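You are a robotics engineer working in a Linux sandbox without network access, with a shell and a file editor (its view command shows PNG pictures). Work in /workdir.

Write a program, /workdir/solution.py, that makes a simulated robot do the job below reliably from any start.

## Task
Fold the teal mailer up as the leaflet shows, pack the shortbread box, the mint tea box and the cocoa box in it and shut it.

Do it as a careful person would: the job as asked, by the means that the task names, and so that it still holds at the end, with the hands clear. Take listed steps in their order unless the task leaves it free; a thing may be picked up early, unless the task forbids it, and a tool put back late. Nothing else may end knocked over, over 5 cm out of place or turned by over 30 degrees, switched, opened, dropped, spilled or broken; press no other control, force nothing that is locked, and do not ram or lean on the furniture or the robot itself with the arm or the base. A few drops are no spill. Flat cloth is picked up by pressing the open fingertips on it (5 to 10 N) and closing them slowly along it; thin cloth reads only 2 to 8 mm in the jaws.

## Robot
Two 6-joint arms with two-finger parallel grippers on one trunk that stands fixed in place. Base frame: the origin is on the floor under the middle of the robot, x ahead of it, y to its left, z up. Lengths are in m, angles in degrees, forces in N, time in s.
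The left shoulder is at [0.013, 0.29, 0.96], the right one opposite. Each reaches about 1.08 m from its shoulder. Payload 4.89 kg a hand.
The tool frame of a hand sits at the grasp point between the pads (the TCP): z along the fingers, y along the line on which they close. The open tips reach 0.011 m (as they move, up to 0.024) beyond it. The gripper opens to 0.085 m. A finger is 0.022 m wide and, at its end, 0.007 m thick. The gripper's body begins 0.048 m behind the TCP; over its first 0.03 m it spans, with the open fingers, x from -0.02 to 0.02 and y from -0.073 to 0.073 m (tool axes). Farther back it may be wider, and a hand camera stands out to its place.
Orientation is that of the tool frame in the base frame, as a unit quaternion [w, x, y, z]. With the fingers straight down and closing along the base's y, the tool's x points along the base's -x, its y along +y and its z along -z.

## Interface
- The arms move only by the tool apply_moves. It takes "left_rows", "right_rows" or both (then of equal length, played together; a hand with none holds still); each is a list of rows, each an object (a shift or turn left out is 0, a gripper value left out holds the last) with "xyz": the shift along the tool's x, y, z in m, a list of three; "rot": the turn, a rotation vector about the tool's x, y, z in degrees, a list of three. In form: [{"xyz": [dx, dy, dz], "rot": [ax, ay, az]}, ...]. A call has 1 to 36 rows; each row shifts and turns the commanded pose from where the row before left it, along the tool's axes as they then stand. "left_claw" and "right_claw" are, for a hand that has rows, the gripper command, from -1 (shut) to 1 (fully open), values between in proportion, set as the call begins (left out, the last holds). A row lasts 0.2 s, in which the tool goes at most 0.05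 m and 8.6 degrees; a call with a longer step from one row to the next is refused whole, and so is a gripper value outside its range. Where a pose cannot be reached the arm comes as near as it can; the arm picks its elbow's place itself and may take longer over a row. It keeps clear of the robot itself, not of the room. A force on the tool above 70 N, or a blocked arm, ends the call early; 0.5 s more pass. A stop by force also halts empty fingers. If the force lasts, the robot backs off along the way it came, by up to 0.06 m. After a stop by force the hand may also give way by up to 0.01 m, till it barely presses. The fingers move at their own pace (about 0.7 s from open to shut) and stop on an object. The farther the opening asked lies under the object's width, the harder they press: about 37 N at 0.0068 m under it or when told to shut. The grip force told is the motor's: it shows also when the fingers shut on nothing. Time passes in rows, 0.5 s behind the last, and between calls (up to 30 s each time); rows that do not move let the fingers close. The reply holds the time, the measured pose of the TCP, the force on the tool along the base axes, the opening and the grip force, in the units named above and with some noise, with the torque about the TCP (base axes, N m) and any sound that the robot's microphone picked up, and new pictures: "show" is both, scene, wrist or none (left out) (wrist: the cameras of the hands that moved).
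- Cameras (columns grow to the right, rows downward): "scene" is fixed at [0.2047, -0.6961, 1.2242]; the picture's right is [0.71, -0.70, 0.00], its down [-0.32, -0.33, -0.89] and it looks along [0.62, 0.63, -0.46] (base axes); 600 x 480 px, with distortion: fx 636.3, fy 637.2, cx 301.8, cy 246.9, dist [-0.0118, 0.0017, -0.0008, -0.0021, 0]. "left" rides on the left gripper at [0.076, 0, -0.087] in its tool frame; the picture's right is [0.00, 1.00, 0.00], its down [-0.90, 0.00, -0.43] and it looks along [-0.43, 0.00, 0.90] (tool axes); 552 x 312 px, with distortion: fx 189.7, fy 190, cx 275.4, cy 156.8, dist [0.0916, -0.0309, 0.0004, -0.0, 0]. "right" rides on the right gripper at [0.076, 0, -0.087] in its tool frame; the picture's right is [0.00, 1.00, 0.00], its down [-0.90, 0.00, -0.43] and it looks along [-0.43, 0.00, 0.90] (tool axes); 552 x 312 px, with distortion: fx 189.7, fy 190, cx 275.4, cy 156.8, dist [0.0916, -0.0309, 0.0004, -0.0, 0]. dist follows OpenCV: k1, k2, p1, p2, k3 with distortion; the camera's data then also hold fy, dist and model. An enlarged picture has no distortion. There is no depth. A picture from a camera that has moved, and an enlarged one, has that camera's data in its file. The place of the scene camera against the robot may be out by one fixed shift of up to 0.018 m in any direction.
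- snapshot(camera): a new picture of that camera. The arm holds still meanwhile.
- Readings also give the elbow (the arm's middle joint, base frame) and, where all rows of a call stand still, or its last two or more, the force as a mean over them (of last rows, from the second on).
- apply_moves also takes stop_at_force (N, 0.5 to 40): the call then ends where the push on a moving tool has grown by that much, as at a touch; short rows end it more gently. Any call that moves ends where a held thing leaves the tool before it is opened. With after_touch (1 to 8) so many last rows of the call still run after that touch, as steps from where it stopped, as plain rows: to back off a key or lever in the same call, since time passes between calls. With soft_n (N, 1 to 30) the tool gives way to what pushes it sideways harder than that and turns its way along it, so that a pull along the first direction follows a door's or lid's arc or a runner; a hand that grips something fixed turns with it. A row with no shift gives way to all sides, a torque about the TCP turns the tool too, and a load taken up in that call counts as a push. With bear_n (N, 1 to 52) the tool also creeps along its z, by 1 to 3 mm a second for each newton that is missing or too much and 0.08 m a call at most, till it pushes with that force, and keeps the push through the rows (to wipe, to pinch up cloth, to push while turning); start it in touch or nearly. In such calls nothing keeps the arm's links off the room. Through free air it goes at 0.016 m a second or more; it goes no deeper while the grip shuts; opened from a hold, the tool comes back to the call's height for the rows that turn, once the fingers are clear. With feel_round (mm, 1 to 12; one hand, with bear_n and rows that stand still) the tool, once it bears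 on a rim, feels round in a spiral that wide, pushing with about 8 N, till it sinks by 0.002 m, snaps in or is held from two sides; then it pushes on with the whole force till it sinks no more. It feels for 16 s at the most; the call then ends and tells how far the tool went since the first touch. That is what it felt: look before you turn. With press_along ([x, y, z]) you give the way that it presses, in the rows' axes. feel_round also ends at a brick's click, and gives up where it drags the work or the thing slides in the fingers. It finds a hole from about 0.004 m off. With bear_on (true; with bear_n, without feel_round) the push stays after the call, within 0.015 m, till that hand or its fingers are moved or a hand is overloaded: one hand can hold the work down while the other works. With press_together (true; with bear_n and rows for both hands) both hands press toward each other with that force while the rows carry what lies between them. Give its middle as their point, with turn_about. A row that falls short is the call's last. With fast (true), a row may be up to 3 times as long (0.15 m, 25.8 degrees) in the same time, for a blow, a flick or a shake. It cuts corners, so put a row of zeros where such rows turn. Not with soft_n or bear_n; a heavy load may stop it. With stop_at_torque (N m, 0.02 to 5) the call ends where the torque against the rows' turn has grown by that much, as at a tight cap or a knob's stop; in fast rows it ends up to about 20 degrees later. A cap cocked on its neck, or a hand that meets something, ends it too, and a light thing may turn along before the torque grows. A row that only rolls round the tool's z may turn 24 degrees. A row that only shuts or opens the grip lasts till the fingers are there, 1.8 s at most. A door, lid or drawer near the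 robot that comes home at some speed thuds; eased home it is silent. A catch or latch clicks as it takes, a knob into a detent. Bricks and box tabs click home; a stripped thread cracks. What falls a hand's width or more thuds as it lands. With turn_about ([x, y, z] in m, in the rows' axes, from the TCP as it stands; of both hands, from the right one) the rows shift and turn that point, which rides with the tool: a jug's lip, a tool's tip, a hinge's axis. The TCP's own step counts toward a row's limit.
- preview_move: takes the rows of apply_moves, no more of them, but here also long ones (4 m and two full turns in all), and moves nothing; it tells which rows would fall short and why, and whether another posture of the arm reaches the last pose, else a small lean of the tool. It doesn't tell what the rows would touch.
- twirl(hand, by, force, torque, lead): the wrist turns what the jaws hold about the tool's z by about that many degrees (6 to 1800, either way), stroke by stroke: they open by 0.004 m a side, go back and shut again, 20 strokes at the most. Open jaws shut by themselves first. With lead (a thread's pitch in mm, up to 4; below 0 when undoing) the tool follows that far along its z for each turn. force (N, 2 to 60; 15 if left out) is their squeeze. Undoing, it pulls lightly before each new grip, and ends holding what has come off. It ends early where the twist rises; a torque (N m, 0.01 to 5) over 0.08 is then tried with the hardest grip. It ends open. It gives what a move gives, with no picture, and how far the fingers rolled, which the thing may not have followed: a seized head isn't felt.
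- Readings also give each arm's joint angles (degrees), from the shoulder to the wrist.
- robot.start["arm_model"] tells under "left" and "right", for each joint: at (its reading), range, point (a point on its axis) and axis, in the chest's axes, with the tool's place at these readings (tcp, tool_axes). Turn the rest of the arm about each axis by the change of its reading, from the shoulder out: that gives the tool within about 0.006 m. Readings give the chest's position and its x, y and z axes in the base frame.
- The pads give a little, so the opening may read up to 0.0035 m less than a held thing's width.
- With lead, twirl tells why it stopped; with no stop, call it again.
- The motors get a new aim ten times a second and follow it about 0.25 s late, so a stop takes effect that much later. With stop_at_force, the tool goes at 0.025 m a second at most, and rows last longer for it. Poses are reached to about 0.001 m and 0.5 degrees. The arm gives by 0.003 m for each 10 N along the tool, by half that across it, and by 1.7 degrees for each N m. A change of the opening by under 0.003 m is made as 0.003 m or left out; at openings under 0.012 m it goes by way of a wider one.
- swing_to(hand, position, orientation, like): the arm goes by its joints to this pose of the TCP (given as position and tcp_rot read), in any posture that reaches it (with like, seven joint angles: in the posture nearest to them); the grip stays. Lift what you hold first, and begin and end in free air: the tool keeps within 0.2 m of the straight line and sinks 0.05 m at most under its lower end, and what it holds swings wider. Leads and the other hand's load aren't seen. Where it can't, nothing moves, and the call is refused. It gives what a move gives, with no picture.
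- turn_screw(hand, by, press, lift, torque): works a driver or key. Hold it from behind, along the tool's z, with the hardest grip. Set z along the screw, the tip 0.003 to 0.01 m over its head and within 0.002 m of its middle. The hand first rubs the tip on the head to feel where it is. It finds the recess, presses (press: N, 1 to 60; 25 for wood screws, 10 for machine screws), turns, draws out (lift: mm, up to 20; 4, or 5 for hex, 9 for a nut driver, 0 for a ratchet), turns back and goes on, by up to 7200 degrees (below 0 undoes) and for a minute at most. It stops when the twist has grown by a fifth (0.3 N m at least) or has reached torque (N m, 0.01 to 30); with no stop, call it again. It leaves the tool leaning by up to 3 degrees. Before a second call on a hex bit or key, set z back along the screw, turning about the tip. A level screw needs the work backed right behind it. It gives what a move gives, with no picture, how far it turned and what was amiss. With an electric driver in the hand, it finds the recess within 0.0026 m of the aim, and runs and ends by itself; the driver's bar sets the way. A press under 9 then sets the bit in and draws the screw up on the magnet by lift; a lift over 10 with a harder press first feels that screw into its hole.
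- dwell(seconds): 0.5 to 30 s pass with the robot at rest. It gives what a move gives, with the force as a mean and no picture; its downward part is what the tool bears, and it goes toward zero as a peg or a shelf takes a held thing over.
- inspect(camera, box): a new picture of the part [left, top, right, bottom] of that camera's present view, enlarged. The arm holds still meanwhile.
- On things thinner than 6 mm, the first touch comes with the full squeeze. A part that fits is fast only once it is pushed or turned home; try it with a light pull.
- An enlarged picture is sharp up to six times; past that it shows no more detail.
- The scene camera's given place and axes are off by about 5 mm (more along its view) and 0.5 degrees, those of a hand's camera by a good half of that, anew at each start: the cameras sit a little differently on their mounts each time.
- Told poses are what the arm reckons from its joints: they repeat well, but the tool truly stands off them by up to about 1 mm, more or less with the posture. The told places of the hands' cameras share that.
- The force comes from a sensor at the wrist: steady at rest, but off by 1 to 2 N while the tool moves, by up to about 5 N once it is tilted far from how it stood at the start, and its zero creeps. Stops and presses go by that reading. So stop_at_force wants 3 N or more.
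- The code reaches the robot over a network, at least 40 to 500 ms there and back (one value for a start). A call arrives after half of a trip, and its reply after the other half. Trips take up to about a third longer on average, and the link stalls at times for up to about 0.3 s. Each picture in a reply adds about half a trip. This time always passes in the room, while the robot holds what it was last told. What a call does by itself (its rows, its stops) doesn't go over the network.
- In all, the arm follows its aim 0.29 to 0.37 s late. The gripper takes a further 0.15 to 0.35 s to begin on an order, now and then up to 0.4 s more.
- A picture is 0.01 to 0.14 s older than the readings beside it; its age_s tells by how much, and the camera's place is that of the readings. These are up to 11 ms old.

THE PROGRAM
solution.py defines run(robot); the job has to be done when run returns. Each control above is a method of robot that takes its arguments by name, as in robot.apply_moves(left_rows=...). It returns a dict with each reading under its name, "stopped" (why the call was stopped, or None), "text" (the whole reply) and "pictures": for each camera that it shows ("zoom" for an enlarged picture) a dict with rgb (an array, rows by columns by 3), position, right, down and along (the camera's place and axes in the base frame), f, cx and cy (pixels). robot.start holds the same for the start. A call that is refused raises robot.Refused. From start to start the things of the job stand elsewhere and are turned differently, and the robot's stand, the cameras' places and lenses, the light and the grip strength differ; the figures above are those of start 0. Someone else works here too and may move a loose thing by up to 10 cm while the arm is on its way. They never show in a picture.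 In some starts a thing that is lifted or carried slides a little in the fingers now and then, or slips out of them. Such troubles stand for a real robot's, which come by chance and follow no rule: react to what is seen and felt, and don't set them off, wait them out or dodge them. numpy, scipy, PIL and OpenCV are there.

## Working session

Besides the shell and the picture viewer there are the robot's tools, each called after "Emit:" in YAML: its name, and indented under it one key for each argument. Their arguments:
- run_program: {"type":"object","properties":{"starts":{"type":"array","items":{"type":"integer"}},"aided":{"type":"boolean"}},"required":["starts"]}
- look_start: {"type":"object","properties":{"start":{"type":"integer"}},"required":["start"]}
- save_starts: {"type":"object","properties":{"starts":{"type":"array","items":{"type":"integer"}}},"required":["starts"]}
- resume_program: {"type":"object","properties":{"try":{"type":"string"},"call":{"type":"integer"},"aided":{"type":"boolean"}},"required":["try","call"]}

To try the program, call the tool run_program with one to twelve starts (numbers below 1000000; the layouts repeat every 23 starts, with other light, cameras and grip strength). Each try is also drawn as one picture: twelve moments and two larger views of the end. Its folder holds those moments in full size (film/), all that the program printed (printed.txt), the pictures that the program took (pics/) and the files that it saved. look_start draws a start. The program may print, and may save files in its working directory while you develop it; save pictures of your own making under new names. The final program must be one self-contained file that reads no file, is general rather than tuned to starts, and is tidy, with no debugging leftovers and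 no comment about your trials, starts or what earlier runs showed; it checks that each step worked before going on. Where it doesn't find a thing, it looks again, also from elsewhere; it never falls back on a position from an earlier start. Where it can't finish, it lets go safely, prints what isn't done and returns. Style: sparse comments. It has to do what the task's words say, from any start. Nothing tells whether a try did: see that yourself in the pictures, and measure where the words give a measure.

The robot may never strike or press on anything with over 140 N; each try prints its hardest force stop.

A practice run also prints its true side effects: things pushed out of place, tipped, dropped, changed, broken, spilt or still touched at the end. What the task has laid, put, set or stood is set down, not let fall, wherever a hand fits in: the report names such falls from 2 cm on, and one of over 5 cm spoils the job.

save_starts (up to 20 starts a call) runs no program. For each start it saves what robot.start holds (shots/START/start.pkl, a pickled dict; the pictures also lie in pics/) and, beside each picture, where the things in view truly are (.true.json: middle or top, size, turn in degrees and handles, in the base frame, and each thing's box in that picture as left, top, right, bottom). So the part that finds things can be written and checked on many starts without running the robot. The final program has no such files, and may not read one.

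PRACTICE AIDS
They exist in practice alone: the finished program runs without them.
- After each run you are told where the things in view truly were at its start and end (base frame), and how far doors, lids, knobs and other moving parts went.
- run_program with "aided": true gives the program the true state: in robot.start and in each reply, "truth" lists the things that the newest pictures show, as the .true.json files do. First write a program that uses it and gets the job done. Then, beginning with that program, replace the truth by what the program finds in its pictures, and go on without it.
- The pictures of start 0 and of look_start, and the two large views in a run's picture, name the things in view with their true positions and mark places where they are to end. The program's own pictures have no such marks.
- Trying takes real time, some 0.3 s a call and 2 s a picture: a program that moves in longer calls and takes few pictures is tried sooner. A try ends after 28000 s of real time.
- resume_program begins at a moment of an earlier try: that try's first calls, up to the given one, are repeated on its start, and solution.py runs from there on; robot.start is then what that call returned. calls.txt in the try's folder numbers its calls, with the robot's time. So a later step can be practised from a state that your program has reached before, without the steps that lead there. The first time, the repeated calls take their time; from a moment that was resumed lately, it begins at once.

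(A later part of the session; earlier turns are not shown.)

```bash
cd /workdir && cat dev/see.py dev/eyes.py
```

```text
# ---------------------------------------------------------------- seeing

CELL = 4.0
GRID = np.stack(np.meshgrid(np.arange(280, 1320, CELL), np.arange(-780, 620, CELL), indexing='ij'), -1)
OPEN_FINGER = np.array([(0, 165), (270, 165), (215, 80), (135, 48), (92, 16), (56, 16), (56, 60), (70, 112), (0, 112)])
MOUNT_SPREAD = np.array([3, 3, 3, 0.35, 0.35, 0.35])


def cell_of(points):
    return (np.asarray(points)[..., :2] - GRID[0, 0]) / CELL


def lookup(image, uv):
    uv = np.nan_to_num(uv, nan=-9).astype(np.float32)
    return cv2.remap(image.astype(np.float32), uv.reshape(len(uv), -1, 2), None, cv2.INTER_LINEAR).reshape(uv.shape[:-1])


def filled(size, polygons):
    image = np.zeros(size, np.uint8)
    for polygon in polygons:
        polygon = polygon[np.isfinite(polygon).all(1)]
        if len(polygon) > 2:
            cv2.fillPoly(image, [np.round(np.clip(polygon, -5000, 5000) * 16).astype(np.int32)], 1, shift=4)
    return image


class View:
    """A hand camera's picture. The mount is that camera's offset from its told pose, shared by all its pictures."""

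    def __init__(self, picture, mount):
        self.lens, self.mount = picture, mount
        self.told = pose(np.asarray(picture['position']) * 1000, np.column_stack([picture[axis] for axis in ('right', 'down', 'along')]))
        rgb = np.asarray(picture['rgb'], np.float32)
        hue, saturation, value = cv2.split(cv2.cvtColor(rgb / 255, cv2.COLOR_RGB2HSV))

        def hues(middle, spread, least=0.28, darkest=0.2):
            return (np.abs(wrap(hue - middle)) < spread) & (saturation > least) & (value > darkest)

        self.seen = filled(hue.shape, [OPEN_FINGER * (side, 1) + (picture['cx'], picture['cy']) for side in NAME]) == 0
        self.seen[:2] = self.seen[-2:] = self.seen[:, :2] = self.seen[:, -2:] = False
        self.mask = {'teal': hues(175, 32, darkest=0.11), 'wood': hues(36, 17), 'shortbread': hues(0, 13, 0.4),
                     'mint tea': hues(103, 38, 0.3), 'cocoa': hues(295, 42, 0.22, 0.15)}
        self.greenness = rgb @ np.float32([-0.57, 1, -0.43]) / 50

    def camera(self):
        return self.told @ pose(self.mount[:3], turn(self.mount[3:], 1))

    def project(self, points):
        local = apply(np.linalg.inv(self.camera()), points)
        x, y = np.moveaxis(local[..., :2] / np.where(local[..., 2:] > 10, local[..., 2:], np.nan), -1, 0)
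        k1, k2, p1, p2, k3 = self.lens.get('dist', np.zeros(5))
        r2 = np.minimum(x * x + y * y, 3.2)
        scale = 1 + k1 * r2 + k2 * r2 ** 2 + k3 * r2 ** 3
        return np.stack([self.lens['cx'] + self.lens['f'] * (x * scale + 2 * p1 * x * y + p2 * (r2 + 2 * x * x)),
                         self.lens['cy'] + self.lens.get('fy', self.lens['f']) * (y * scale + 2 * p2 * x * y + p1 * (r2 + 2 * y * y))], -1)

    def overhead(self, image, height=0.0):
        """The image laid out on the grid, as if everything in it were at that height."""
        return lookup(image * self.seen, self.project(np.dstack([GRID, np.full(GRID.shape[:2], TABLE_Z + height)])))

    def solid(self, colour):
        return self.mask[colour] if colour not in BOXES else ~self.mask['wood'] & ~self.mask['teal']

    def edges(self, shape, reach):
        """Pairs outline points on the shape's silhouette with the nearby edge: indices, edge points, normals, number tried."""
        drawn = [self.project(face) for face in shape.faces(self.told[:3, 3])]
        uv = np.vstack(drawn[:shape.clear])
        tangent = np.vstack([np.roll(face, -1, 0) - np.roll(face, 1, 0) for face in drawn[:shape.clear]])
        normal = tangent[:, ::-1] * (1, -1) / (np.linalg.norm(tangent, axis=1, keepdims=True) + 1e-9)
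        body = filled(self.seen.shape, drawn)
        ahead, behind = (lookup(body, uv + normal * d) for d in (2, -2))
        normal *= np.sign(behind - ahead)[:, None]
        steps = np.arange(-reach - 2, reach + 2.1, 0.5)
        lines = uv[:, None] + normal[:, None] * steps[:, None]
        tried = np.flatnonzero((np.abs(behind - ahead) > 0.9) & (lookup(self.seen, lines).min(1) > 0.9))
        if not len(tried):
            return tried, uv[tried], normal[tried], 0
        solid = lookup(self.solid(shape.colour), lines[tried])
        level = lookup(self.greenness, lines[tried]) if shape.colour == 'teal' else solid
        drop = (level[:, 2:-6] - level[:, 6:-2]) * (solid[:, :-8] > 0.5) * (solid[:, 8:] < 0.5)
        best = np.argmax(drop / (1 + (steps[4:-4] / reach) ** 2), 1)
        near = best[:, None] + np.arange(8)
        slope = np.maximum(np.take_along_axis(level[:, :-1] - level[:, 1:], near, 1), 0) ** 2
        offset = (slope * (steps[near] + 0.25)).sum(1) / (slope.sum(1) + 1e-9)
        found = drop.max(1) > 0.2
        index = tried[found]
        return index, uv[index] + normal[index] * offset[found, None], normal[index], len(tried)


def search(shape, views, yaws, span):
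    """Moves the shape to where its shadows from the cameras cover most of its colour and least of the background."""
    evidence = [view.overhead(np.where(view.mask[shape.colour], 1.0, np.where(view.solid(shape.colour), 0.5, -0.7))) for view in views]
    border, best, start = int(span / CELL), (-np.inf,), shape.values[:3].copy()
    for yaw in yaws:
        shape.values[2], score = start[2] + yaw, 0
        for view, image in zip(views, evidence):
            eye = view.camera()[:3, 3]
            cast = [cell_of(eye + (face - eye) * (eye[2] - TABLE_Z) / np.maximum(eye[2] - face[:, 2:], 20))[:, ::-1] for face in shape.faces(eye)]
            shadow = filled(image.shape, cast) + 2 * filled(image.shape, cast[:shape.clear])
            left, top, width, height = cv2.boundingRect(shadow)
            if width:
                window = np.pad(image, border)[top:top + height + 2 * border, left:left + width + 2 * border]
                score = score + cv2.matchTemplate(window, shadow[top:top + height, left:left + width].astype(np.float32), cv2.TM_CCORR)
        if np.ndim(score) and score.max() > best[0]:
            best = (score.max(), *((np.array(np.unravel_index(score.argmax(), score.shape)) - border) * CELL), yaw)
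    shape.values[:3] = start + (best[1:] or 0)


def fit(shape, views, mounts=(), reaches=(7, 4, 2.5, 2)):
    """Fits the shape, and any camera mounts given, to the edges seen. Returns the share of its outline that matches."""
    count = len(shape.values)
    prior = np.r_[shape.values, np.zeros(6 * len(mounts))]
    spread = np.r_[20, 20, 10, np.full(count - 3, 4.0), np.tile(MOUNT_SPREAD / 3, len(mounts))]

    def errors(values):
        shape.values = values[:count].copy()
        for mount, part in zip(mounts, values[count:].reshape(-1, 6)):
            mount[:] = part
        misses = [((view.project(np.vstack(shape.faces(view.told[:3, 3]))[index]) - points) * normals).sum(1)
                  for view, (index, points, normals, _) in zip(views, pairs)]
        return np.nan_to_num(np.concatenate(misses))

    values = np.concatenate([shape.values, *mounts])
    for reach in reaches:
        pairs = [view.edges(shape, reach) for view in views]
        for _ in range(3):
            miss = errors(values)
            slopes = np.column_stack([(errors(values + step) - miss) / 0.05 for step in np.eye(len(values)) * 0.05])
            weighted = slopes.T / (1 + (miss / (reach / 3)) ** 2) ** 2
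            values = values - np.linalg.solve(weighted @ slopes + np.diag(spread ** -2), weighted @ miss + (values - prior) / spread ** 2)
        miss = errors(values)
    return (np.abs(miss) < 1.2).sum() / max(sum(pair[3] for pair in pairs), 30)


def densest(views, colour, height, size):
    """Where most of a colour is seen within a square of that size, or None."""
    window = (int(size / CELL),) * 2
    amount, seen = (cv2.blur(sum(view.overhead(image(view), height) for view in views), window) for image in (lambda v: v.mask[colour], lambda v: 1.0))
    share = amount / np.maximum(seen, 1)
    return GRID[np.unravel_index(share.argmax(), share.shape)] if share.max() > 0.12 else None


def find_blank(views):
    middle = densest(views, 'teal', CARD, 240)
    if middle is None:
        return None
    mailer = Mailer(*middle, 0)
    search(mailer, views, np.arange(-180, 180, 4), 160)
    return mailer


def find_box(name, views, near=None):
    """Tries the box on each of its faces, the usual one first."""
    middle = densest(views, name, 25, 48) if near is None else near
    if middle is None:
        return None
    length, width, height = BOXES[name]
    best, found = 0.45, None
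    for size, handicap in (((length, width, height), 0), ((length, height, width), 0.1), ((width, height, length), 0.1)):
        box = Box(name, size, *middle)
        search(box, views, np.arange(0, 180, 10), 48)
        quality = fit(box, views, reaches=(8, 5, 3, 2)) - handicap
        if quality > best:
            best, found = quality, box
            box.quality = quality
        if best > 0.75:
            break
    return found


def find_table_edge(views):
    """Returns the near edge as the line x = slope * y + offset."""
    points = []
    for view in views:
        wood, other = view.overhead(view.mask['wood']), view.overhead(~view.mask['wood'] & ~view.mask['teal'])
        for column in np.flatnonzero(np.abs(GRID[0, :, 1] + 50) < 400):
            row = np.argmax(cv2.blur(wood[:, column], (1, 5), anchor=(0, 0)) > 0.9)
            if row > 8 and other[row - 6:row - 3, column].min() > 0.9 and GRID[row, 0, 0] < view.told[0, 3] + 30:
                points.append((GRID[0, column, 1], GRID[row, 0, 0] + CELL * (2.5 - wood[row - 3:row + 3, column].sum())))
    if len(points) < 40:
        return None
    y, x = np.transpose(points)
    return least_squares(lambda line: np.polyval(line, y) - x, [0, np.median(x)], loss='cauchy').x


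MIDDLE_Y = -40.0
TABLE_EDGE_Y = -34.0
HAND_CAMERA = np.array([76.0, 0, -87])


def gaze(eye, target):
    """Tool pose with the hand camera at eye and the target in clear view above the fingers."""
    dx, dy, dz = np.subtract(target, eye)
    heading = np.degrees(np.arctan2(dy, dx))
    R = hand(eye, np.degrees(np.arctan2(np.hypot(dx, dy), -dz)) - 17, heading, heading + 180)[:3, :3]
    return pose(eye - R @ HAND_CAMERA, R)


STANDBY = hand((230, -90, 170))
WATCH = [gaze((210, -170, 300), (0, 30, 40)), gaze((260, -90, 400), (0, 40, 40))]


class Eyes:
    """Keeps track of the mailer, the boxes and the free table."""

    def __init__(self, arms):
        self.arms = arms
        self.mounts = {side: np.zeros(6) for side in NAME}
        self.mailer, self.boxes = None, {}

    def look(self, paths):
        self.arms.go(paths, dict.fromkeys(paths, OPEN), rest=2)
        return [View(self.arms.robot.snapshot(camera=NAME[side])['pictures'][NAME[side]], self.mounts[side]) for side in paths]

    def overview(self, sides, attempt=0):
        out = 240 + 45 * attempt
        return [view for x, z in ((610, 320), (780, 280))
                for view in self.look({side: [hand((x, MIDDLE_Y - side * out, TABLE_Z + z), 12, 0, camera=180)] for side in sides})]

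    def survey(self):
        """Finds the blank and the table's edge. The blank's known outline also calibrates the two cameras."""
        for attempt in range(3):
            views = self.overview(NAME, attempt)
            self.mailer = find_blank(views)
            if self.mailer is None:
                continue
            x, y, _ = np.clip(apply(self.mailer.frame, (0, 50, 0)), (730, -160, 0), (770, 60, 0))
            views += self.look({side: [hand((x, y - side * 170, TABLE_Z + 210), camera=-90 * side)] for side in NAME})
            fit(self.mailer, views)
            quality, edge = fit(self.mailer, views, list(self.mounts.values())), find_table_edge(views)
            self.note('survey', quality, edge)
            if quality > 0.85 and edge is not None:
                break
        else:
            raise Failed('the flat mailer or the edge of the table was not found')
        yaw = -90 - np.degrees(np.arctan(edge[0]))
        self.station = flat_pose(np.polyval(edge, MIDDLE_Y), MIDDLE_Y, yaw, TABLE_Z) @ pose((0, -TABLE_EDGE_Y, 0))
        self.map_room(views)
        for name in BOXES:
            self.find(name, views)

    def map_room(self, views):
        """Maps the distance to the leaflet and the table's far and side edges. Walls may stand close, so the arms keep to the table."""
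        wood = np.max([view.overhead(view.mask['wood']) for view in views], 0) > 0.7
        table = GRID[0, wood.sum(0) > 30, 1]
        self.arms.y_range = (table.min() - 100, table.max() + 65)
        blank = filled(wood.shape, [cell_of(face)[:, ::-1] for face in self.mailer.faces(Z)]) > 0
        near = GRID[..., 0] < self.station[0, 3]
        blocked = cv2.morphologyEx((~wood & ~blank & ~near).astype(np.uint8), cv2.MORPH_OPEN, np.ones((15, 15), np.uint8))
        self.room_map = cv2.distanceTransform(1 - blocked, cv2.DIST_L2, 5) * CELL

    def room(self, points):
        return lookup(self.room_map, cell_of(np.atleast_2d(points))[:, ::-1])

    def find(self, name, views=()):
        box = find_box(name, views) if views else None
        for attempt in range(3):
            if box is None:
                box = find_box(name, self.overview(NAME, attempt))
        if box is None:
            raise Failed(f'the {name} box was not found')
        self.boxes[name] = box
        self.note(name)
        return box

    def locate(self):
        """Measures the mailer's place and crease angles."""
        expected = self.mailer.values.copy()
        for T in WATCH:
            views = self.look({side: [self.station @ mirrored(T, side)] for side in NAME})
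            for span, turned in ((0, 0), (140, 32)):
                self.mailer.values = expected.copy()
                if span:
                    search(self.mailer, views, np.arange(-turned, turned + 1, 4), span)
                quality = fit(self.mailer, views, reaches=(12, 7, 4, 2.5, 2))
                self.note('locate', quality)
                if quality > 0.7:
                    return views
        raise Failed('the mailer was not found where and how it should be')
```

```bash
cd /workdir && cat dev/port.py
```

```text
# ---------------------------------------------------------------- carrying

SQUEEZE = 2.5
PIVOT = np.array([0.0, 50, 0])
WORK_AREA = np.mgrid[-325:326:25, -50:326:25, 0:1].reshape(3, -1).T
TRAY_AREA = np.mgrid[-170:171:20, -80:161:20, 0:1].reshape(3, -1).T
SLOT_X = 47.0
NOOKS = {'front': (145, -60.3, FRONT), 'back': (145, 60.3, BACK), 'flap': (77.5, 232.2, BACK)}


def gripper_points(width):
    tip, half = tip_reach(width), width / 2
    corners = [(11, half + y, tip - z) for y in (0, 13) for z in (0, 12, 24, 36)] + [(14, half + 31, tip - 41), (15, 74, -70), (53, 20, -83)]
    return np.array([(a * x, b * y, z) for x, y, z in corners for a in (-1, 1) for b in (-1, 1)] + [(97, y, z) for y in (-14, 14) for z in (-83, -115)])


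def side_of(box):
    return RIGHT if box.values[1] < MIDDLE_Y else LEFT


def packing_grip(box):
    """Shallow, so that the knuckles stay above the rim. The short box goes in last and is held by its ends."""
    return dict(axes=[0 if box.colour == 'cocoa' else 1], tilts=[0], depth=box.size[2] - 19)


class Porter:
    def __init__(self, arms, eyes):
        self.arms, self.eyes = arms, eyes

    def clearance(self, T, width, name):
        """How far the gripper stays from the table, the other boxes and the leaflet, which leans back."""
        points = apply(T, gripper_points(width))
        height = points[:, 2] - TABLE_Z
        gaps = [height + 8, self.eyes.room(points) + 0.3 * height - 10]
        for other in self.eyes.boxes.values():
            if other.colour != name:
                outside = np.abs(apply(np.linalg.inv(other.frame), points) - Z * other.size / 2) - other.size / 2
                gaps.append(outside.max(1))
        return np.min(gaps)

    def grasps(self, box, axes=(1, 0), tilts=(0, 12, 24, 36, -12, -24, -36, -48), depth=24.0):
        """Reachable, clear grips as (pose in the box's frame, width), best first. The jaws close along one of the axes."""
        found = []
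        for axis in axes:
            width = box.size[axis]
            for camera in (90 * (1 - axis), 90 * (1 - axis) + 180):
                for tilt in tilts:
                    G = hand((0, 0, box.size[2] - depth + 11 * abs(sin(tilt))), tilt, camera + 180, camera, width)
                    G[:2, 3] = 0
                    T, side = box.frame @ G, side_of(box)
                    path = [shifted(T, dx=12), shifted(T, dz=45), *between(self.eyes.station @ mirrored(STANDBY, side), withdrawn(T, 85))]
                    clear = min(self.clearance(withdrawn(T, by), min(width + 22, OPEN), box.colour) for by in (0, 25, 85))
                    if clear > 2 and self.arms.reaches(side, path):
                        found.append((abs(tilt) + 25 * (width > 50) + 40 * (width > 76) + T[0, 0] * 10 - 4 * min(clear, 12), G, width))
        return [grasp[1:] for grasp in sorted(found, key=lambda grasp: grasp[0])]

    def pick(self, name, **choice):
        """Looks at the box from just above, then grips it gently. Returns the hand, its pose in the box's frame and the width."""
        for _ in range(6):
            box = self.eyes.boxes[name]
            side, options = side_of(box), self.grasps(box, **choice)
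            if not options:
                return None
            G, width = options[0]
            hover = withdrawn(box.frame @ G, 85)
            seen = find_box(name, self.eyes.look({side: self.way(side, hover)}), box.values[:2])
            if seen is None:
                self.eyes.find(name)
                continue
            seen.values[2] = box.values[2] + wrap(seen.values[2] - box.values[2], 180)
            self.eyes.boxes[name] = seen
            self.eyes.note(name)
            if max(apart(seen.frame, box.frame)) > 8 or (seen.size != box.size).any():
                continue
            T = seen.frame @ G
            self.arms.go({side: [withdrawn(T, 45)]}, {side: min(width + 22, OPEN)}, rest=1)
            if not self.arms.move({side: [T]}, stop_at_force=8):
                self.arms.grip(side, width - SQUEEZE)
                self.eyes.peek(side)
                self.eyes.note('gripped', self.arms.width(side), self.arms.read(side, 'grasp_force'))
                if self.arms.holds(side):
                    return side, G, width
            self.release(side, width + 22)
        raise Failed(f'the {name} box could not be gripped')

    def way(self, side, T):
        """The straight way to a pose, or by way of the standby pose where the wrist cannot turn that way round."""
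        return [T] if self.arms.reaches(side, between(self.arms.aim[side], T)) else [self.eyes.station @ mirrored(STANDBY, side), T]

    def carry(self, side, name, T, then):
        """Carries the held box low over the table to T and on. Where it gets lost, looks for it and returns False."""
        start = self.arms.aim[side]
        others = [box.values[:2] for box in self.eyes.boxes.values() if box.colour != name]
        lift = 18 if cdist(np.linspace(start, T, 30)[:, :2, 3], others).min() > 105 else 44
        stopped = self.arms.move({side: [shifted(start, dz=lift), shifted(T, dz=lift), *then]}, step=20)
        self.eyes.note('carried', self.arms.width(side), self.arms.read(side, 'grasp_force'), self.arms.force(side), self.arms.reply['stopped'])
        if not stopped and self.arms.holds(side):
            return True
        self.release(side, OPEN, 60)
        self.eyes.find(name)
        return False

    def set_down(self, side, T):
        """Lowers the held box until it stands. Returns how much too high that was."""
        self.arms.move({side: [shifted(T, dz=-4)]}, step=2, stop_at_force=4)
        self.eyes.note('set down', self.arms.aim[side][2, 3] - T[2, 3], self.arms.width(side), self.arms.read(side, 'grasp_force'))
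        return self.arms.aim[side][2, 3] - T[2, 3]

    def release(self, side, width, by=70):
        self.arms.grip(side, min(width, OPEN))
        self.arms.go({side: [withdrawn(self.arms.aim[side], by)]})

    def free_spots(self, box, busy):
        """The box moved to each place that is out of the way and within easy reach, nearest first."""
        side, others = side_of(box), [other.values[:2] for other in self.eyes.boxes.values() if other is not box]
        spots = apply(self.eyes.station, np.mgrid[380:541:20, 40:281:20, 0:1].reshape(3, -1).T * (side, 1, 1))[:, :2]
        spare = np.min([cdist(spots, busy).min(1) - 70, cdist(spots, others).min(1) - 125, self.eyes.room(spots) - 65], 0)
        cost = 0.3 * np.linalg.norm(spots - box.values[:2], axis=1) - 3 * np.minimum(spare, 10)
        return [Box(box.colour, box.size, *spots[i], box.values[2] + yaw) for i in np.argsort(cost) if spare[i] > -15 for yaw in (0, 45, -45)]

    def put_aside(self, name, busy):
        for _ in range(5):
            box = self.eyes.boxes[name]
            if cdist(box.footprint(), busy).min() > 20 and self.grasps(box, **packing_grip(box)):
                return
            held = self.pick(name)
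            if held is None:
                raise Failed(f'the {name} box is out of reach')
            side, G, width = held
            box, start = self.eyes.boxes[name], self.arms.aim[side]
            for spot in self.free_spots(box, busy):
                T = spot.frame @ G
                if self.arms.reaches(side, [*between(shifted(start, dz=45), shifted(T, dz=45)), T, withdrawn(T, 85)]) \
                        and self.clearance(T, width + 22, name) > 8 and self.grasps(spot, **packing_grip(spot)):
                    break
            else:
                self.release(side, width + 22)
                raise Failed(f'there is no room to put the {name} box aside')
            if self.carry(side, name, T, [shifted(T, dz=14)]):
                self.set_down(side, T)
                spot.values[:2] = (self.arms.aim[side] @ np.linalg.inv(G))[:2, 3]
                self.eyes.boxes[name] = spot
                self.release(side, width + 22, 85)
        raise Failed(f'the {name} box could not be put aside')

    # ------------------------------------------------------------ the flat blank

    def route(self):
        """Poses of the blank: clear of the leaflet first, then round, then out to the table's edge."""
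        start, goal = (T @ pose(PIVOT) for T in (self.eyes.mailer.frame, self.eyes.station))
        stops = [start, goal]
        if apart(start, goal)[1] > 8:
            stops[1:1] = [pose(shifted(goal, dx=25)[:3, 3], T[:3, :3]) for T in stops]
        poses = [start]
        for A, B in zip(stops, stops[1:]):
            count = int(max(np.divide(apart(A, B), (12, 3)))) + 1
            poses += [blend(A, B, (k + 1) / count) for k in range(count)]
        return [T @ pose(-PIVOT) for T in poses]

    def clear_way(self):
        busy = np.vstack([apply(T, BLANK[::5] * 1.04) for T in self.route()] + [apply(self.eyes.station, WORK_AREA)])[:, :2]
        for name in sorted(BOXES, key=lambda name: self.eyes.boxes[name].values[0]):
            self.put_aside(name, busy)

    def cages(self, route):
        """Pairs of fingers in opposite nooks of the blank, each with the number of poses of the route that it can follow."""
        def finger(side, nook, half):
            x, y, end = NOOKS[nook]
            camera = 90 * round((-135 * side - yaw_of(route[0]) - np.clip(turned / 2, -50, 50)) / 90)
            size = (7, 11) if camera % 180 else (11, 7)
            return lambda gap, z: hand((half * (x + gap + size[0]), y + end * (gap + size[1]), z), camera=camera)

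        turned = wrap(yaw_of(route[-1]) - yaw_of(route[0]))
        for half, far, side in product(NAME, ('back', 'flap'), NAME):
            fingers = {side: finger(side, 'front', half), -side: finger(-side, far, -half)}
            count = 0
            for T in route:
                right, left = (T @ fingers[side](12, 0) for side in (RIGHT, LEFT))
                if not (self.arms.reaches(RIGHT, [right, shifted(right, dz=80)]) and self.arms.reaches(LEFT, [left, shifted(left, dz=80)]) and arm_gap(right, left) > 150
                        and left[1, 3] - right[1, 3] > 170 and self.eyes.room([right[:3, 3], left[:3, 3]]).min() > 25):
                    break
                count += 1
            yield count + 0.5 * (far == 'back') + 0.25 * (half * turned > 0), fingers

    def slide_blank(self):
        """Two shut grippers cage the blank by its edges and slide it, square, over the table's edge."""
        for _ in range(8):
            off = np.linalg.inv(self.eyes.station) @ self.eyes.mailer.frame
            if abs(off[0, 3]) < 12 and abs(off[1, 3]) + 3 * abs(yaw_of(off)) < 5:
                return
            self.clear_way()
            route = self.route()
            count, fingers = max(self.cages(route), key=lambda cage: cage[0])
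            if count < 2:
                raise Failed('the flat mailer cannot be reached with both hands')
            route = route[:int(count)]
            self.eyes.note('cage', count, len(self.route()))
            self.arms.go({side: self.way(side, route[0] @ f(9, 80))[-2:] for side, f in fingers.items()}, dict.fromkeys(NAME, SHUT))
            self.arms.go({side: [route[0] @ f(9, 15)] for side, f in fingers.items()})
            self.arms.move({side: [route[0] @ f(9, -2.5)] for side, f in fingers.items()}, step=3, rest=1, stop_at_force=16)
            felt = {side: self.arms.measured(side)[2, 3] - tip_reach(SHUT) - TABLE_Z for side in NAME}
            self.eyes.note('felt', felt, self.arms.force(RIGHT), self.arms.force(LEFT))
            if max(felt.values()) < 1.7:
                self.arms.move({side: [T @ f(1.3, max(felt[side], -1) - 0.5) for T in route] for side, f in fingers.items()}, stop_at_force=15)
                self.eyes.note('slid', self.arms.force(RIGHT), self.arms.force(LEFT), self.arms.reply['stopped'])
                T = self.arms.aim[RIGHT] @ np.linalg.inv(fingers[RIGHT](1.3, 0))
                self.eyes.mailer.values[:3] = *T[:2, 3], yaw_of(T)
            self.arms.go({side: [self.eyes.mailer.frame @ f(5, z) for z in (4, 80)] for side, f in fingers.items()})
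            self.eyes.locate()
        raise Failed("the flat mailer could not be brought to the table's edge")

    # ------------------------------------------------------------ packing

    def pack(self, name, slot):
        """Stands the box in the left (-1), middle (0) or right (+1) slot of the tray."""
        for _ in range(4):
            self.put_aside(name, apply(self.eyes.mailer.frame, TRAY_AREA)[:, :2])
            held = self.pick(name, **packing_grip(self.eyes.boxes[name]))
            if held is None:
                continue
            side, G, width = held
            frame = self.eyes.mailer.frame
            toward = -Y if slot else side * X
            yaw = max((90, -90), key=lambda yaw: (turn(Z, yaw) @ G[:3, 0]) @ toward)

            def at(x, y, z):
                return frame @ flat_pose(x, y, yaw, z) @ G

            x, y = (SLOT_X * slot, 2) if slot else (0, -8)
            over = RIM_Z + 14
            if not self.carry(side, name, at(side * 190, -28, 0), [at(side * 150, -28, over), at(0.75 * x, -28, over), at(0.75 * x, y - 4, over)]):
                continue
            self.eyes.peek(side)
            blocked = self.arms.move({side: [at(0.75 * x, y, 42), at(0.75 * x, y, CARD + 10), at(x, y, CARD + 8)]}, step=4, stop_at_force=5)
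            self.eyes.note('lowered', blocked, self.arms.force(side))
            self.set_down(side, at(x, y, CARD))
            self.arms.grip(side, width + (4 if slot else 10))
            self.arms.go({side: [shifted(self.arms.aim[side], dz=25), at(0.75 * x, y - 6, 45), at(0.75 * x, -28, over), frame @ mirrored(STANDBY, side)]}, step=20)
            self.eyes.boxes[name].values[:] = *at(x, y, 0)[:2, 3], yaw_of(frame) + 90
            return
        raise Failed(f'the {name} box could not be packed')
```

```bash
cd /workdir && cat dev/fold.py dev/shut.py
```

```text
# ---------------------------------------------------------------- folding



def arc(start, end, step=12):
    return np.linspace(start, end, int(np.ceil(abs(end - start) / step)) + 1)


class Folder:
    def __init__(self, arms, eyes):
        self.arms, self.eyes = arms, eyes

    def placed(self, side, path):
        return [self.eyes.mailer.frame @ mirrored(T, side) for T in path]

    def go(self, side, path, width=None, **options):
        self.arms.go({side: self.placed(side, path)}, None if width is None else {side: width}, **options)

    def both(self, right, left, widths=None, **options):
        self.arms.go({RIGHT: self.placed(RIGHT, right), LEFT: self.placed(LEFT, left)}, widths, **options)

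    def hold(self, side, T, width, force=30, via=()):
        self.go(side, [*via, shifted(T, dz=70), shifted(T, dz=6)], width)
        self.go(side, [shifted(T, dz=-2)], step=4)
        self.arms.bear(side, force)

    def back_wall(self, over=142):
        """Pressing the overhanging front down tips the lid up, so that a finger fits under it and swings the wall over."""
        def holder(y, z, tilt=60):
            return hand((0, y, z), tilt, 90, width=OPEN, corner=(11, 0))

        def lifter(angle, x=62.0, radius=190.0):
            heading, tilt = np.interp(angle, [20, 80], [178, 225]), np.interp(angle, [15, 110], [60, 45])
            return hand((x, WALL_Y + radius * cos(angle), 1.5 + radius * sin(angle)), tilt, heading, camera=heading + np.interp(angle, [40, 80], [90, 0]))

        self.both([shifted(lifter(4, 130), dz=70), lifter(4, 130)], [holder(-85, 70, 35), holder(-85, 8, 35)], {RIGHT: SHUT, LEFT: OPEN})
        self.go(LEFT, [holder(-85, -11, 35)], step=5)
        self.note('seesaw')
        self.go(RIGHT, [lifter(4)], step=20)
        self.go(LEFT, [holder(-85, 14, 35), holder(-45, 22, 45), holder(-18, 22), holder(-18, 1)], step=10)
        self.arms.bear(LEFT, 35)
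        self.note('held')
        self.go(RIGHT, [lifter(a) for a in arc(4, 30)], step=15)
        self.note('back 30')
        self.go(RIGHT, [lifter(a) for a in arc(30, 92)], step=15)
        self.note('back up')
        self.go(RIGHT, [lifter(90, 10, 48)] + [lifter(a, 10, 48) for a in arc(90, over - 7)], step=10)
        self.arms.dwell(7)
        self.note('back over')
        away = shifted(lifter(90, 10, 48), dy=45, dz=10)
        self.go(RIGHT, [lifter(a, 10, 48) for a in arc(over - 7, 90)] + [away], step=15)
        self.both([shifted(away, dx=210, dy=15, dz=30), shifted(lifter(20, 240, 105), dy=-120, dz=120), STANDBY], [holder(-30, 40), holder(-40, 80, 30)])
        self.note('back')

    def lean_lid(self, side, by=38):
        def pusher(angle):
            return hand((50, WALL_Y - 2 + 95 * sin(angle), 60.5 + 95 * cos(angle)), 38, 90, corner=(-11, 0))

        self.go(side, [shifted(pusher(-25), dy=-40, dz=30), pusher(-25)], SHUT)
        self.go(side, [pusher(a) for a in arc(-25, by)], step=12)
        self.arms.dwell(2)
        self.note('lid back')
        self.go(side, [pusher(-10), shifted(pusher(-25), dx=100, dy=-60, dz=10)])
        self.note('lid')

    def front_wall(self, over=142):
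        def pusher(angle):
            return hand((60, -WALL_Y - 45 * cos(angle), 1.5 + 45 * sin(angle)), 38, 98, corner=(-11, 0))

        self.hold(LEFT, hand((30, 12, CARD), width=45), 45)
        start = pusher(-28)
        self.go(RIGHT, [shifted(start, dy=-35, dz=110), shifted(start, dy=-35), start], SHUT)
        self.go(RIGHT, [pusher(a) for a in arc(-28, over - 4)], step=8)
        self.arms.dwell(7)
        self.note('front over')
        self.go(RIGHT, [pusher(a) for a in arc(over - 4, 66)] + [shifted(pusher(66), dy=-30, dz=70), STANDBY], step=20)
        self.note('front')

    def ear(self, side, end):
        """Swings the front (end -1) or back (end +1) ear in, pushing low so that its wall stays up."""
        def pusher(angle):
            along, behind = np.array([cos(angle), -end * sin(angle)]), np.array([sin(angle), end * cos(angle)])
            point = (EAR_X, end * (WALL_Y + 2)) + 34 * along + 11 * behind
            heading = 180 + end * np.interp(angle, [60, 150], [0, -15])
            return hand((*point, 16), 50, heading, camera=heading + 90)

        start = shifted(pusher(0), dy=end * 14)
        self.go(side, [shifted(start, dx=70, dz=90), shifted(start, dx=70, dz=15), start], SHUT)
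        self.go(side, [pusher(a) for a in arc(0, 150)], step=8)
        self.arms.dwell(1.5)
        self.note('ear over')
        self.go(side, [pusher(a) for a in arc(150, 80)] + [shifted(pusher(80), dx=70, dz=80)], step=20)
        self.note('ear')

    def lift(self, side, hinge, radius, top):
        """Lifts a side flap about the crease at X = hinge, where it overhangs the table."""
        def lifter(angle):
            return hand((hinge + radius * cos(angle) + 8 * sin(angle), -48, 1.5 + radius * sin(angle) - 8 * cos(angle)), 40, 110, corner=(-11, 0))

        start = shifted(lifter(0), dz=-14)
        self.go(side, [shifted(start, dy=-30, dz=110), shifted(start, dy=-30), start], SHUT)
        self.go(side, [lifter(a) for a in arc(0, top)], step=5)
        self.arms.dwell(2)
        self.note('lift over')
        self.go(side, [lifter(a) for a in arc(top, 15)] + [shifted(lifter(15), dy=-28), shifted(lifter(15), dx=20, dy=-28, dz=100)], step=20)
        self.note('lift')

    def crease_top(self, side):
        self.hold(-side, hand((-125, 0, CARD), 12, 180, camera=0, width=20, corner=(11, 0)), 20, 35)
        self.lift(side, TOP_X, 28, 85)
        self.arms.go({-side: [shifted(self.arms.aim[-side], dz=90)]})

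    def roll_side(self, side):
        """The outer finger stands the wall up, the inner one curls the flap over it, and the jaws press the tabs home."""
        def jaws(x, z, tilt, width=50.0):
            return hand((x, 0, z), tilt, 180, width=width, corner=(0, -width / 2))

        start = jaws(205, 14, 50)
        self.go(side, [shifted(start, dx=20, dz=110), start], 50)
        self.note('under')
        self.go(side, [jaws(165, 22, 50), jaws(130, 38, 50), jaws(95, 48, 50)], step=8)
        self.note('up')
        self.go(side, [jaws(95, 48, tilt) for tilt in arc(50, 0)], step=5)
        self.note('topped')
        for width, z in ((46, 33), (35, 28), (35, 11), (24, 11)):
            self.go(side, [jaws(95, z, 0, width)], width, step=3)
        self.note('low')
        self.go(side, [jaws(95, 11, 0, 11)], SHUT, step=3, rest=4)
        self.note('squeezed')
        self.go(side, [jaws(95, 12, 8, 12), jaws(95, -1, 8, 12)], step=2)
        self.note('down')
        self.go(side, [jaws(95, 2, 0, 11)], step=2)
        self.arms.bear(side, 20)
        self.note('held')

    def seat(self, side):
        self.hold(side, hand((89.7, -20, 62)), SHUT, 35)
        self.note('seated')

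    def hold_ears(self, side):
        """Pinching both ear tips and drawing them down pulls the front and back walls upright."""
        T = hand((92, -4, 24), 28, 90, corner=(11, 0))
        self.go(side, [shifted(T, dy=-20, dz=90), shifted(T, dz=45), T], 45)
        self.arms.grip(side, SHUT)
        self.note('pinched')
        self.go(side, [shifted(T, dz=-20)], step=3)
        self.arms.bear(side, 25)
        self.note('ears held')

    def push_back(self, side, by=45):
        """Slides the finished tray wholly onto the table."""
        T = hand((0, -72, 22), 25, 90, width=OPEN, corner=(-11, 0))
        self.go(side, [shifted(T, dy=-15, dz=100), T], OPEN)
        self.go(side, [shifted(T, dy=by + 12)], step=6)
        self.go(side, [shifted(T, dy=by - 5), shifted(T, dx=60, dy=-10, dz=110), STANDBY])
        self.eyes.mailer.values[:2] = apply(self.eyes.mailer.frame, (0, by, 0))[:2]

    def hold_floor(self, side):
        self.hold(side, hand((25, 0, CARD), 25, 180, camera=0, width=20, corner=(11, 0)), 20)

    def let_go(self, side, width=None):
        if width:
            self.arms.grip(side, width)
        self.arms.go({side: [shifted(self.arms.aim[side], dz=90), *self.placed(side, [STANDBY])]})


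    # ------------------------------------------------------------ lid

    def wing(self, side, lean, gap=15.0):
        """The front finger swings the wing round from behind; the jaws then press it against the lid."""
        lid = pose((0, WALL_Y, LID_Z), turn(-X, lean))

        def jaws(x, y, width=48.0):
            return lid @ hand((x, y, 50), 68, 180, camera=180, width=width, corner=(0, FRONT * width / 2))

        def pusher(angle):
            return jaws(WING_X + 40 * cos(angle) + 3 * sin(angle), 9 * cos(angle) - 40 * sin(angle))

        start = shifted(pusher(0), dy=20, dz=-6)
        self.go(side, [shifted(start, dx=60, dy=-60, dz=80), shifted(start, dx=50, dz=10), start], 48)
        self.go(side, [pusher(a) for a in arc(0, 90)], step=8)
        self.note('wing 90')
        self.go(side, [jaws(66, -37), jaws(50, -30)], step=8)
        self.note('wing in')
        self.go(side, [jaws(48, 1.5 - gap, gap)], gap, step=4)
        self.arms.dwell(5)
        self.note('wing over')
        self.arms.grip(side, 68)
        self.go(side, [jaws(50, -57, 68)], step=8)
        self.go(side, [jaws(130, -57, 68), shifted(jaws(150, -57, 68), dy=-50, dz=50), STANDBY], step=25)
        self.note('wing')

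    def tuck_flap(self, side, lean, by=100):
        """The half-open jaws twist the flap over like a fork, which leaves it free to slide."""
        def fork(angle, twist=0.0, width=18.0, offset=0.0):
            hinge = pose((0, WALL_Y, LID_Z), turn(-X, lean)) @ pose((0, 0, LID_LENGTH), turn(X, angle))
            edge = pose((0, 1.5 + offset, 52), turn(X, twist))
            return hinge @ edge @ hand((40, 0, -20), 45, 180, camera=180, width=width, corner=(0, -FRONT * width / 2))

        start = fork(0, 0, 60, 28)
        self.go(side, [withdrawn(start, 60), start], 60, step=25)
        self.go(side, [fork(0, offset=7)], 18, rest=3)
        self.note('flap forked')
        self.go(side, [fork(a, np.interp(a, [50, 100], [27, 12])) for a in arc(0, by)], step=5)
        self.arms.dwell(1)
        self.note('flap over')
        self.go(side, [fork(a, 0, offset=np.interp(a, [55, 80], [7, 0])) for a in arc(by, 55)], step=6)
        self.arms.grip(side, 45)
        self.go(side, [withdrawn(fork(55, offset=7), 60), STANDBY])
        self.note('flap')

    def hold_tray(self, side):
        self.hold(side, hand((30, -28, CARD), 15, 90, width=20, corner=(11, 0)), 20)

    def hold_rim(self, side, force=25):
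        self.hold(side, hand((95.5, -15, 62), 20, 180, camera=0, width=20), 20, force)

    def shut(self, side, lean, x=15.0):
        """Swings the lid down until the wings are in, then steers the flap in with one finger on it and one on the lid."""
        def on_lid(opening, along):
            return np.array([x, WALL_Y - along * cos(opening) + 1.5 * sin(opening), LID_Z + along * sin(opening) + 1.5 * cos(opening)])

        def pusher(opening):
            return hand(on_lid(opening, 98), camera=0, width=width, corner=(0, -FRONT * (width / 2 + 7)))

        def straddle(opening, flap, reach=45.0):
            along = LID_LENGTH + 1.5 * np.tan(np.radians(flap / 2)) + reach * cos(flap) - np.sqrt(width ** 2 - (reach * sin(flap)) ** 2)
            return presser(opening, along, np.degrees(np.arcsin(reach * sin(flap) / width)) - opening)

        def presser(opening, along, tilt):
            return hand(on_lid(opening, along), tilt, 90, camera=0, width=width, corner=(0, FRONT * width / 2))

        width = 64.0
        start = shifted(pusher(90 + lean), dy=18)
        self.go(side, [shifted(start, dx=100, dy=-100, dz=90), shifted(start, dz=90), start], width)
        self.go(side, [pusher(a) for a in arc(90 + lean, 60)], step=10)
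        self.note('lid 60')
        self.go(side, [pusher(a) for a in arc(60, 42)], step=10)
        self.note('lid 42')
        self.go(side, [pusher(a) for a in arc(42, 68)] + [shifted(pusher(68), dy=10, dz=45), withdrawn(straddle(62, 56), 30)], step=15)
        self.note('lid off')
        self.go(side, [straddle(62, 56), straddle(52, 56), straddle(44, 60), straddle(37, 75), straddle(33, 90), straddle(32, 100), straddle(32, 110)], step=5)
        self.note('wedged')
        self.go(side, [straddle(28, 110), straddle(24, 109, 42)], step=3)
        self.note('entered')
        self.go(side, [presser(18, 62, 6), presser(9, 64, -1), presser(0, 64, -8)], step=4)
        self.note('down')
        self.arms.dwell(5)
        self.go(side, [presser(20, 64, -8), shifted(presser(20, 64, -8), dz=40)], step=5)
        self.note('released')
```

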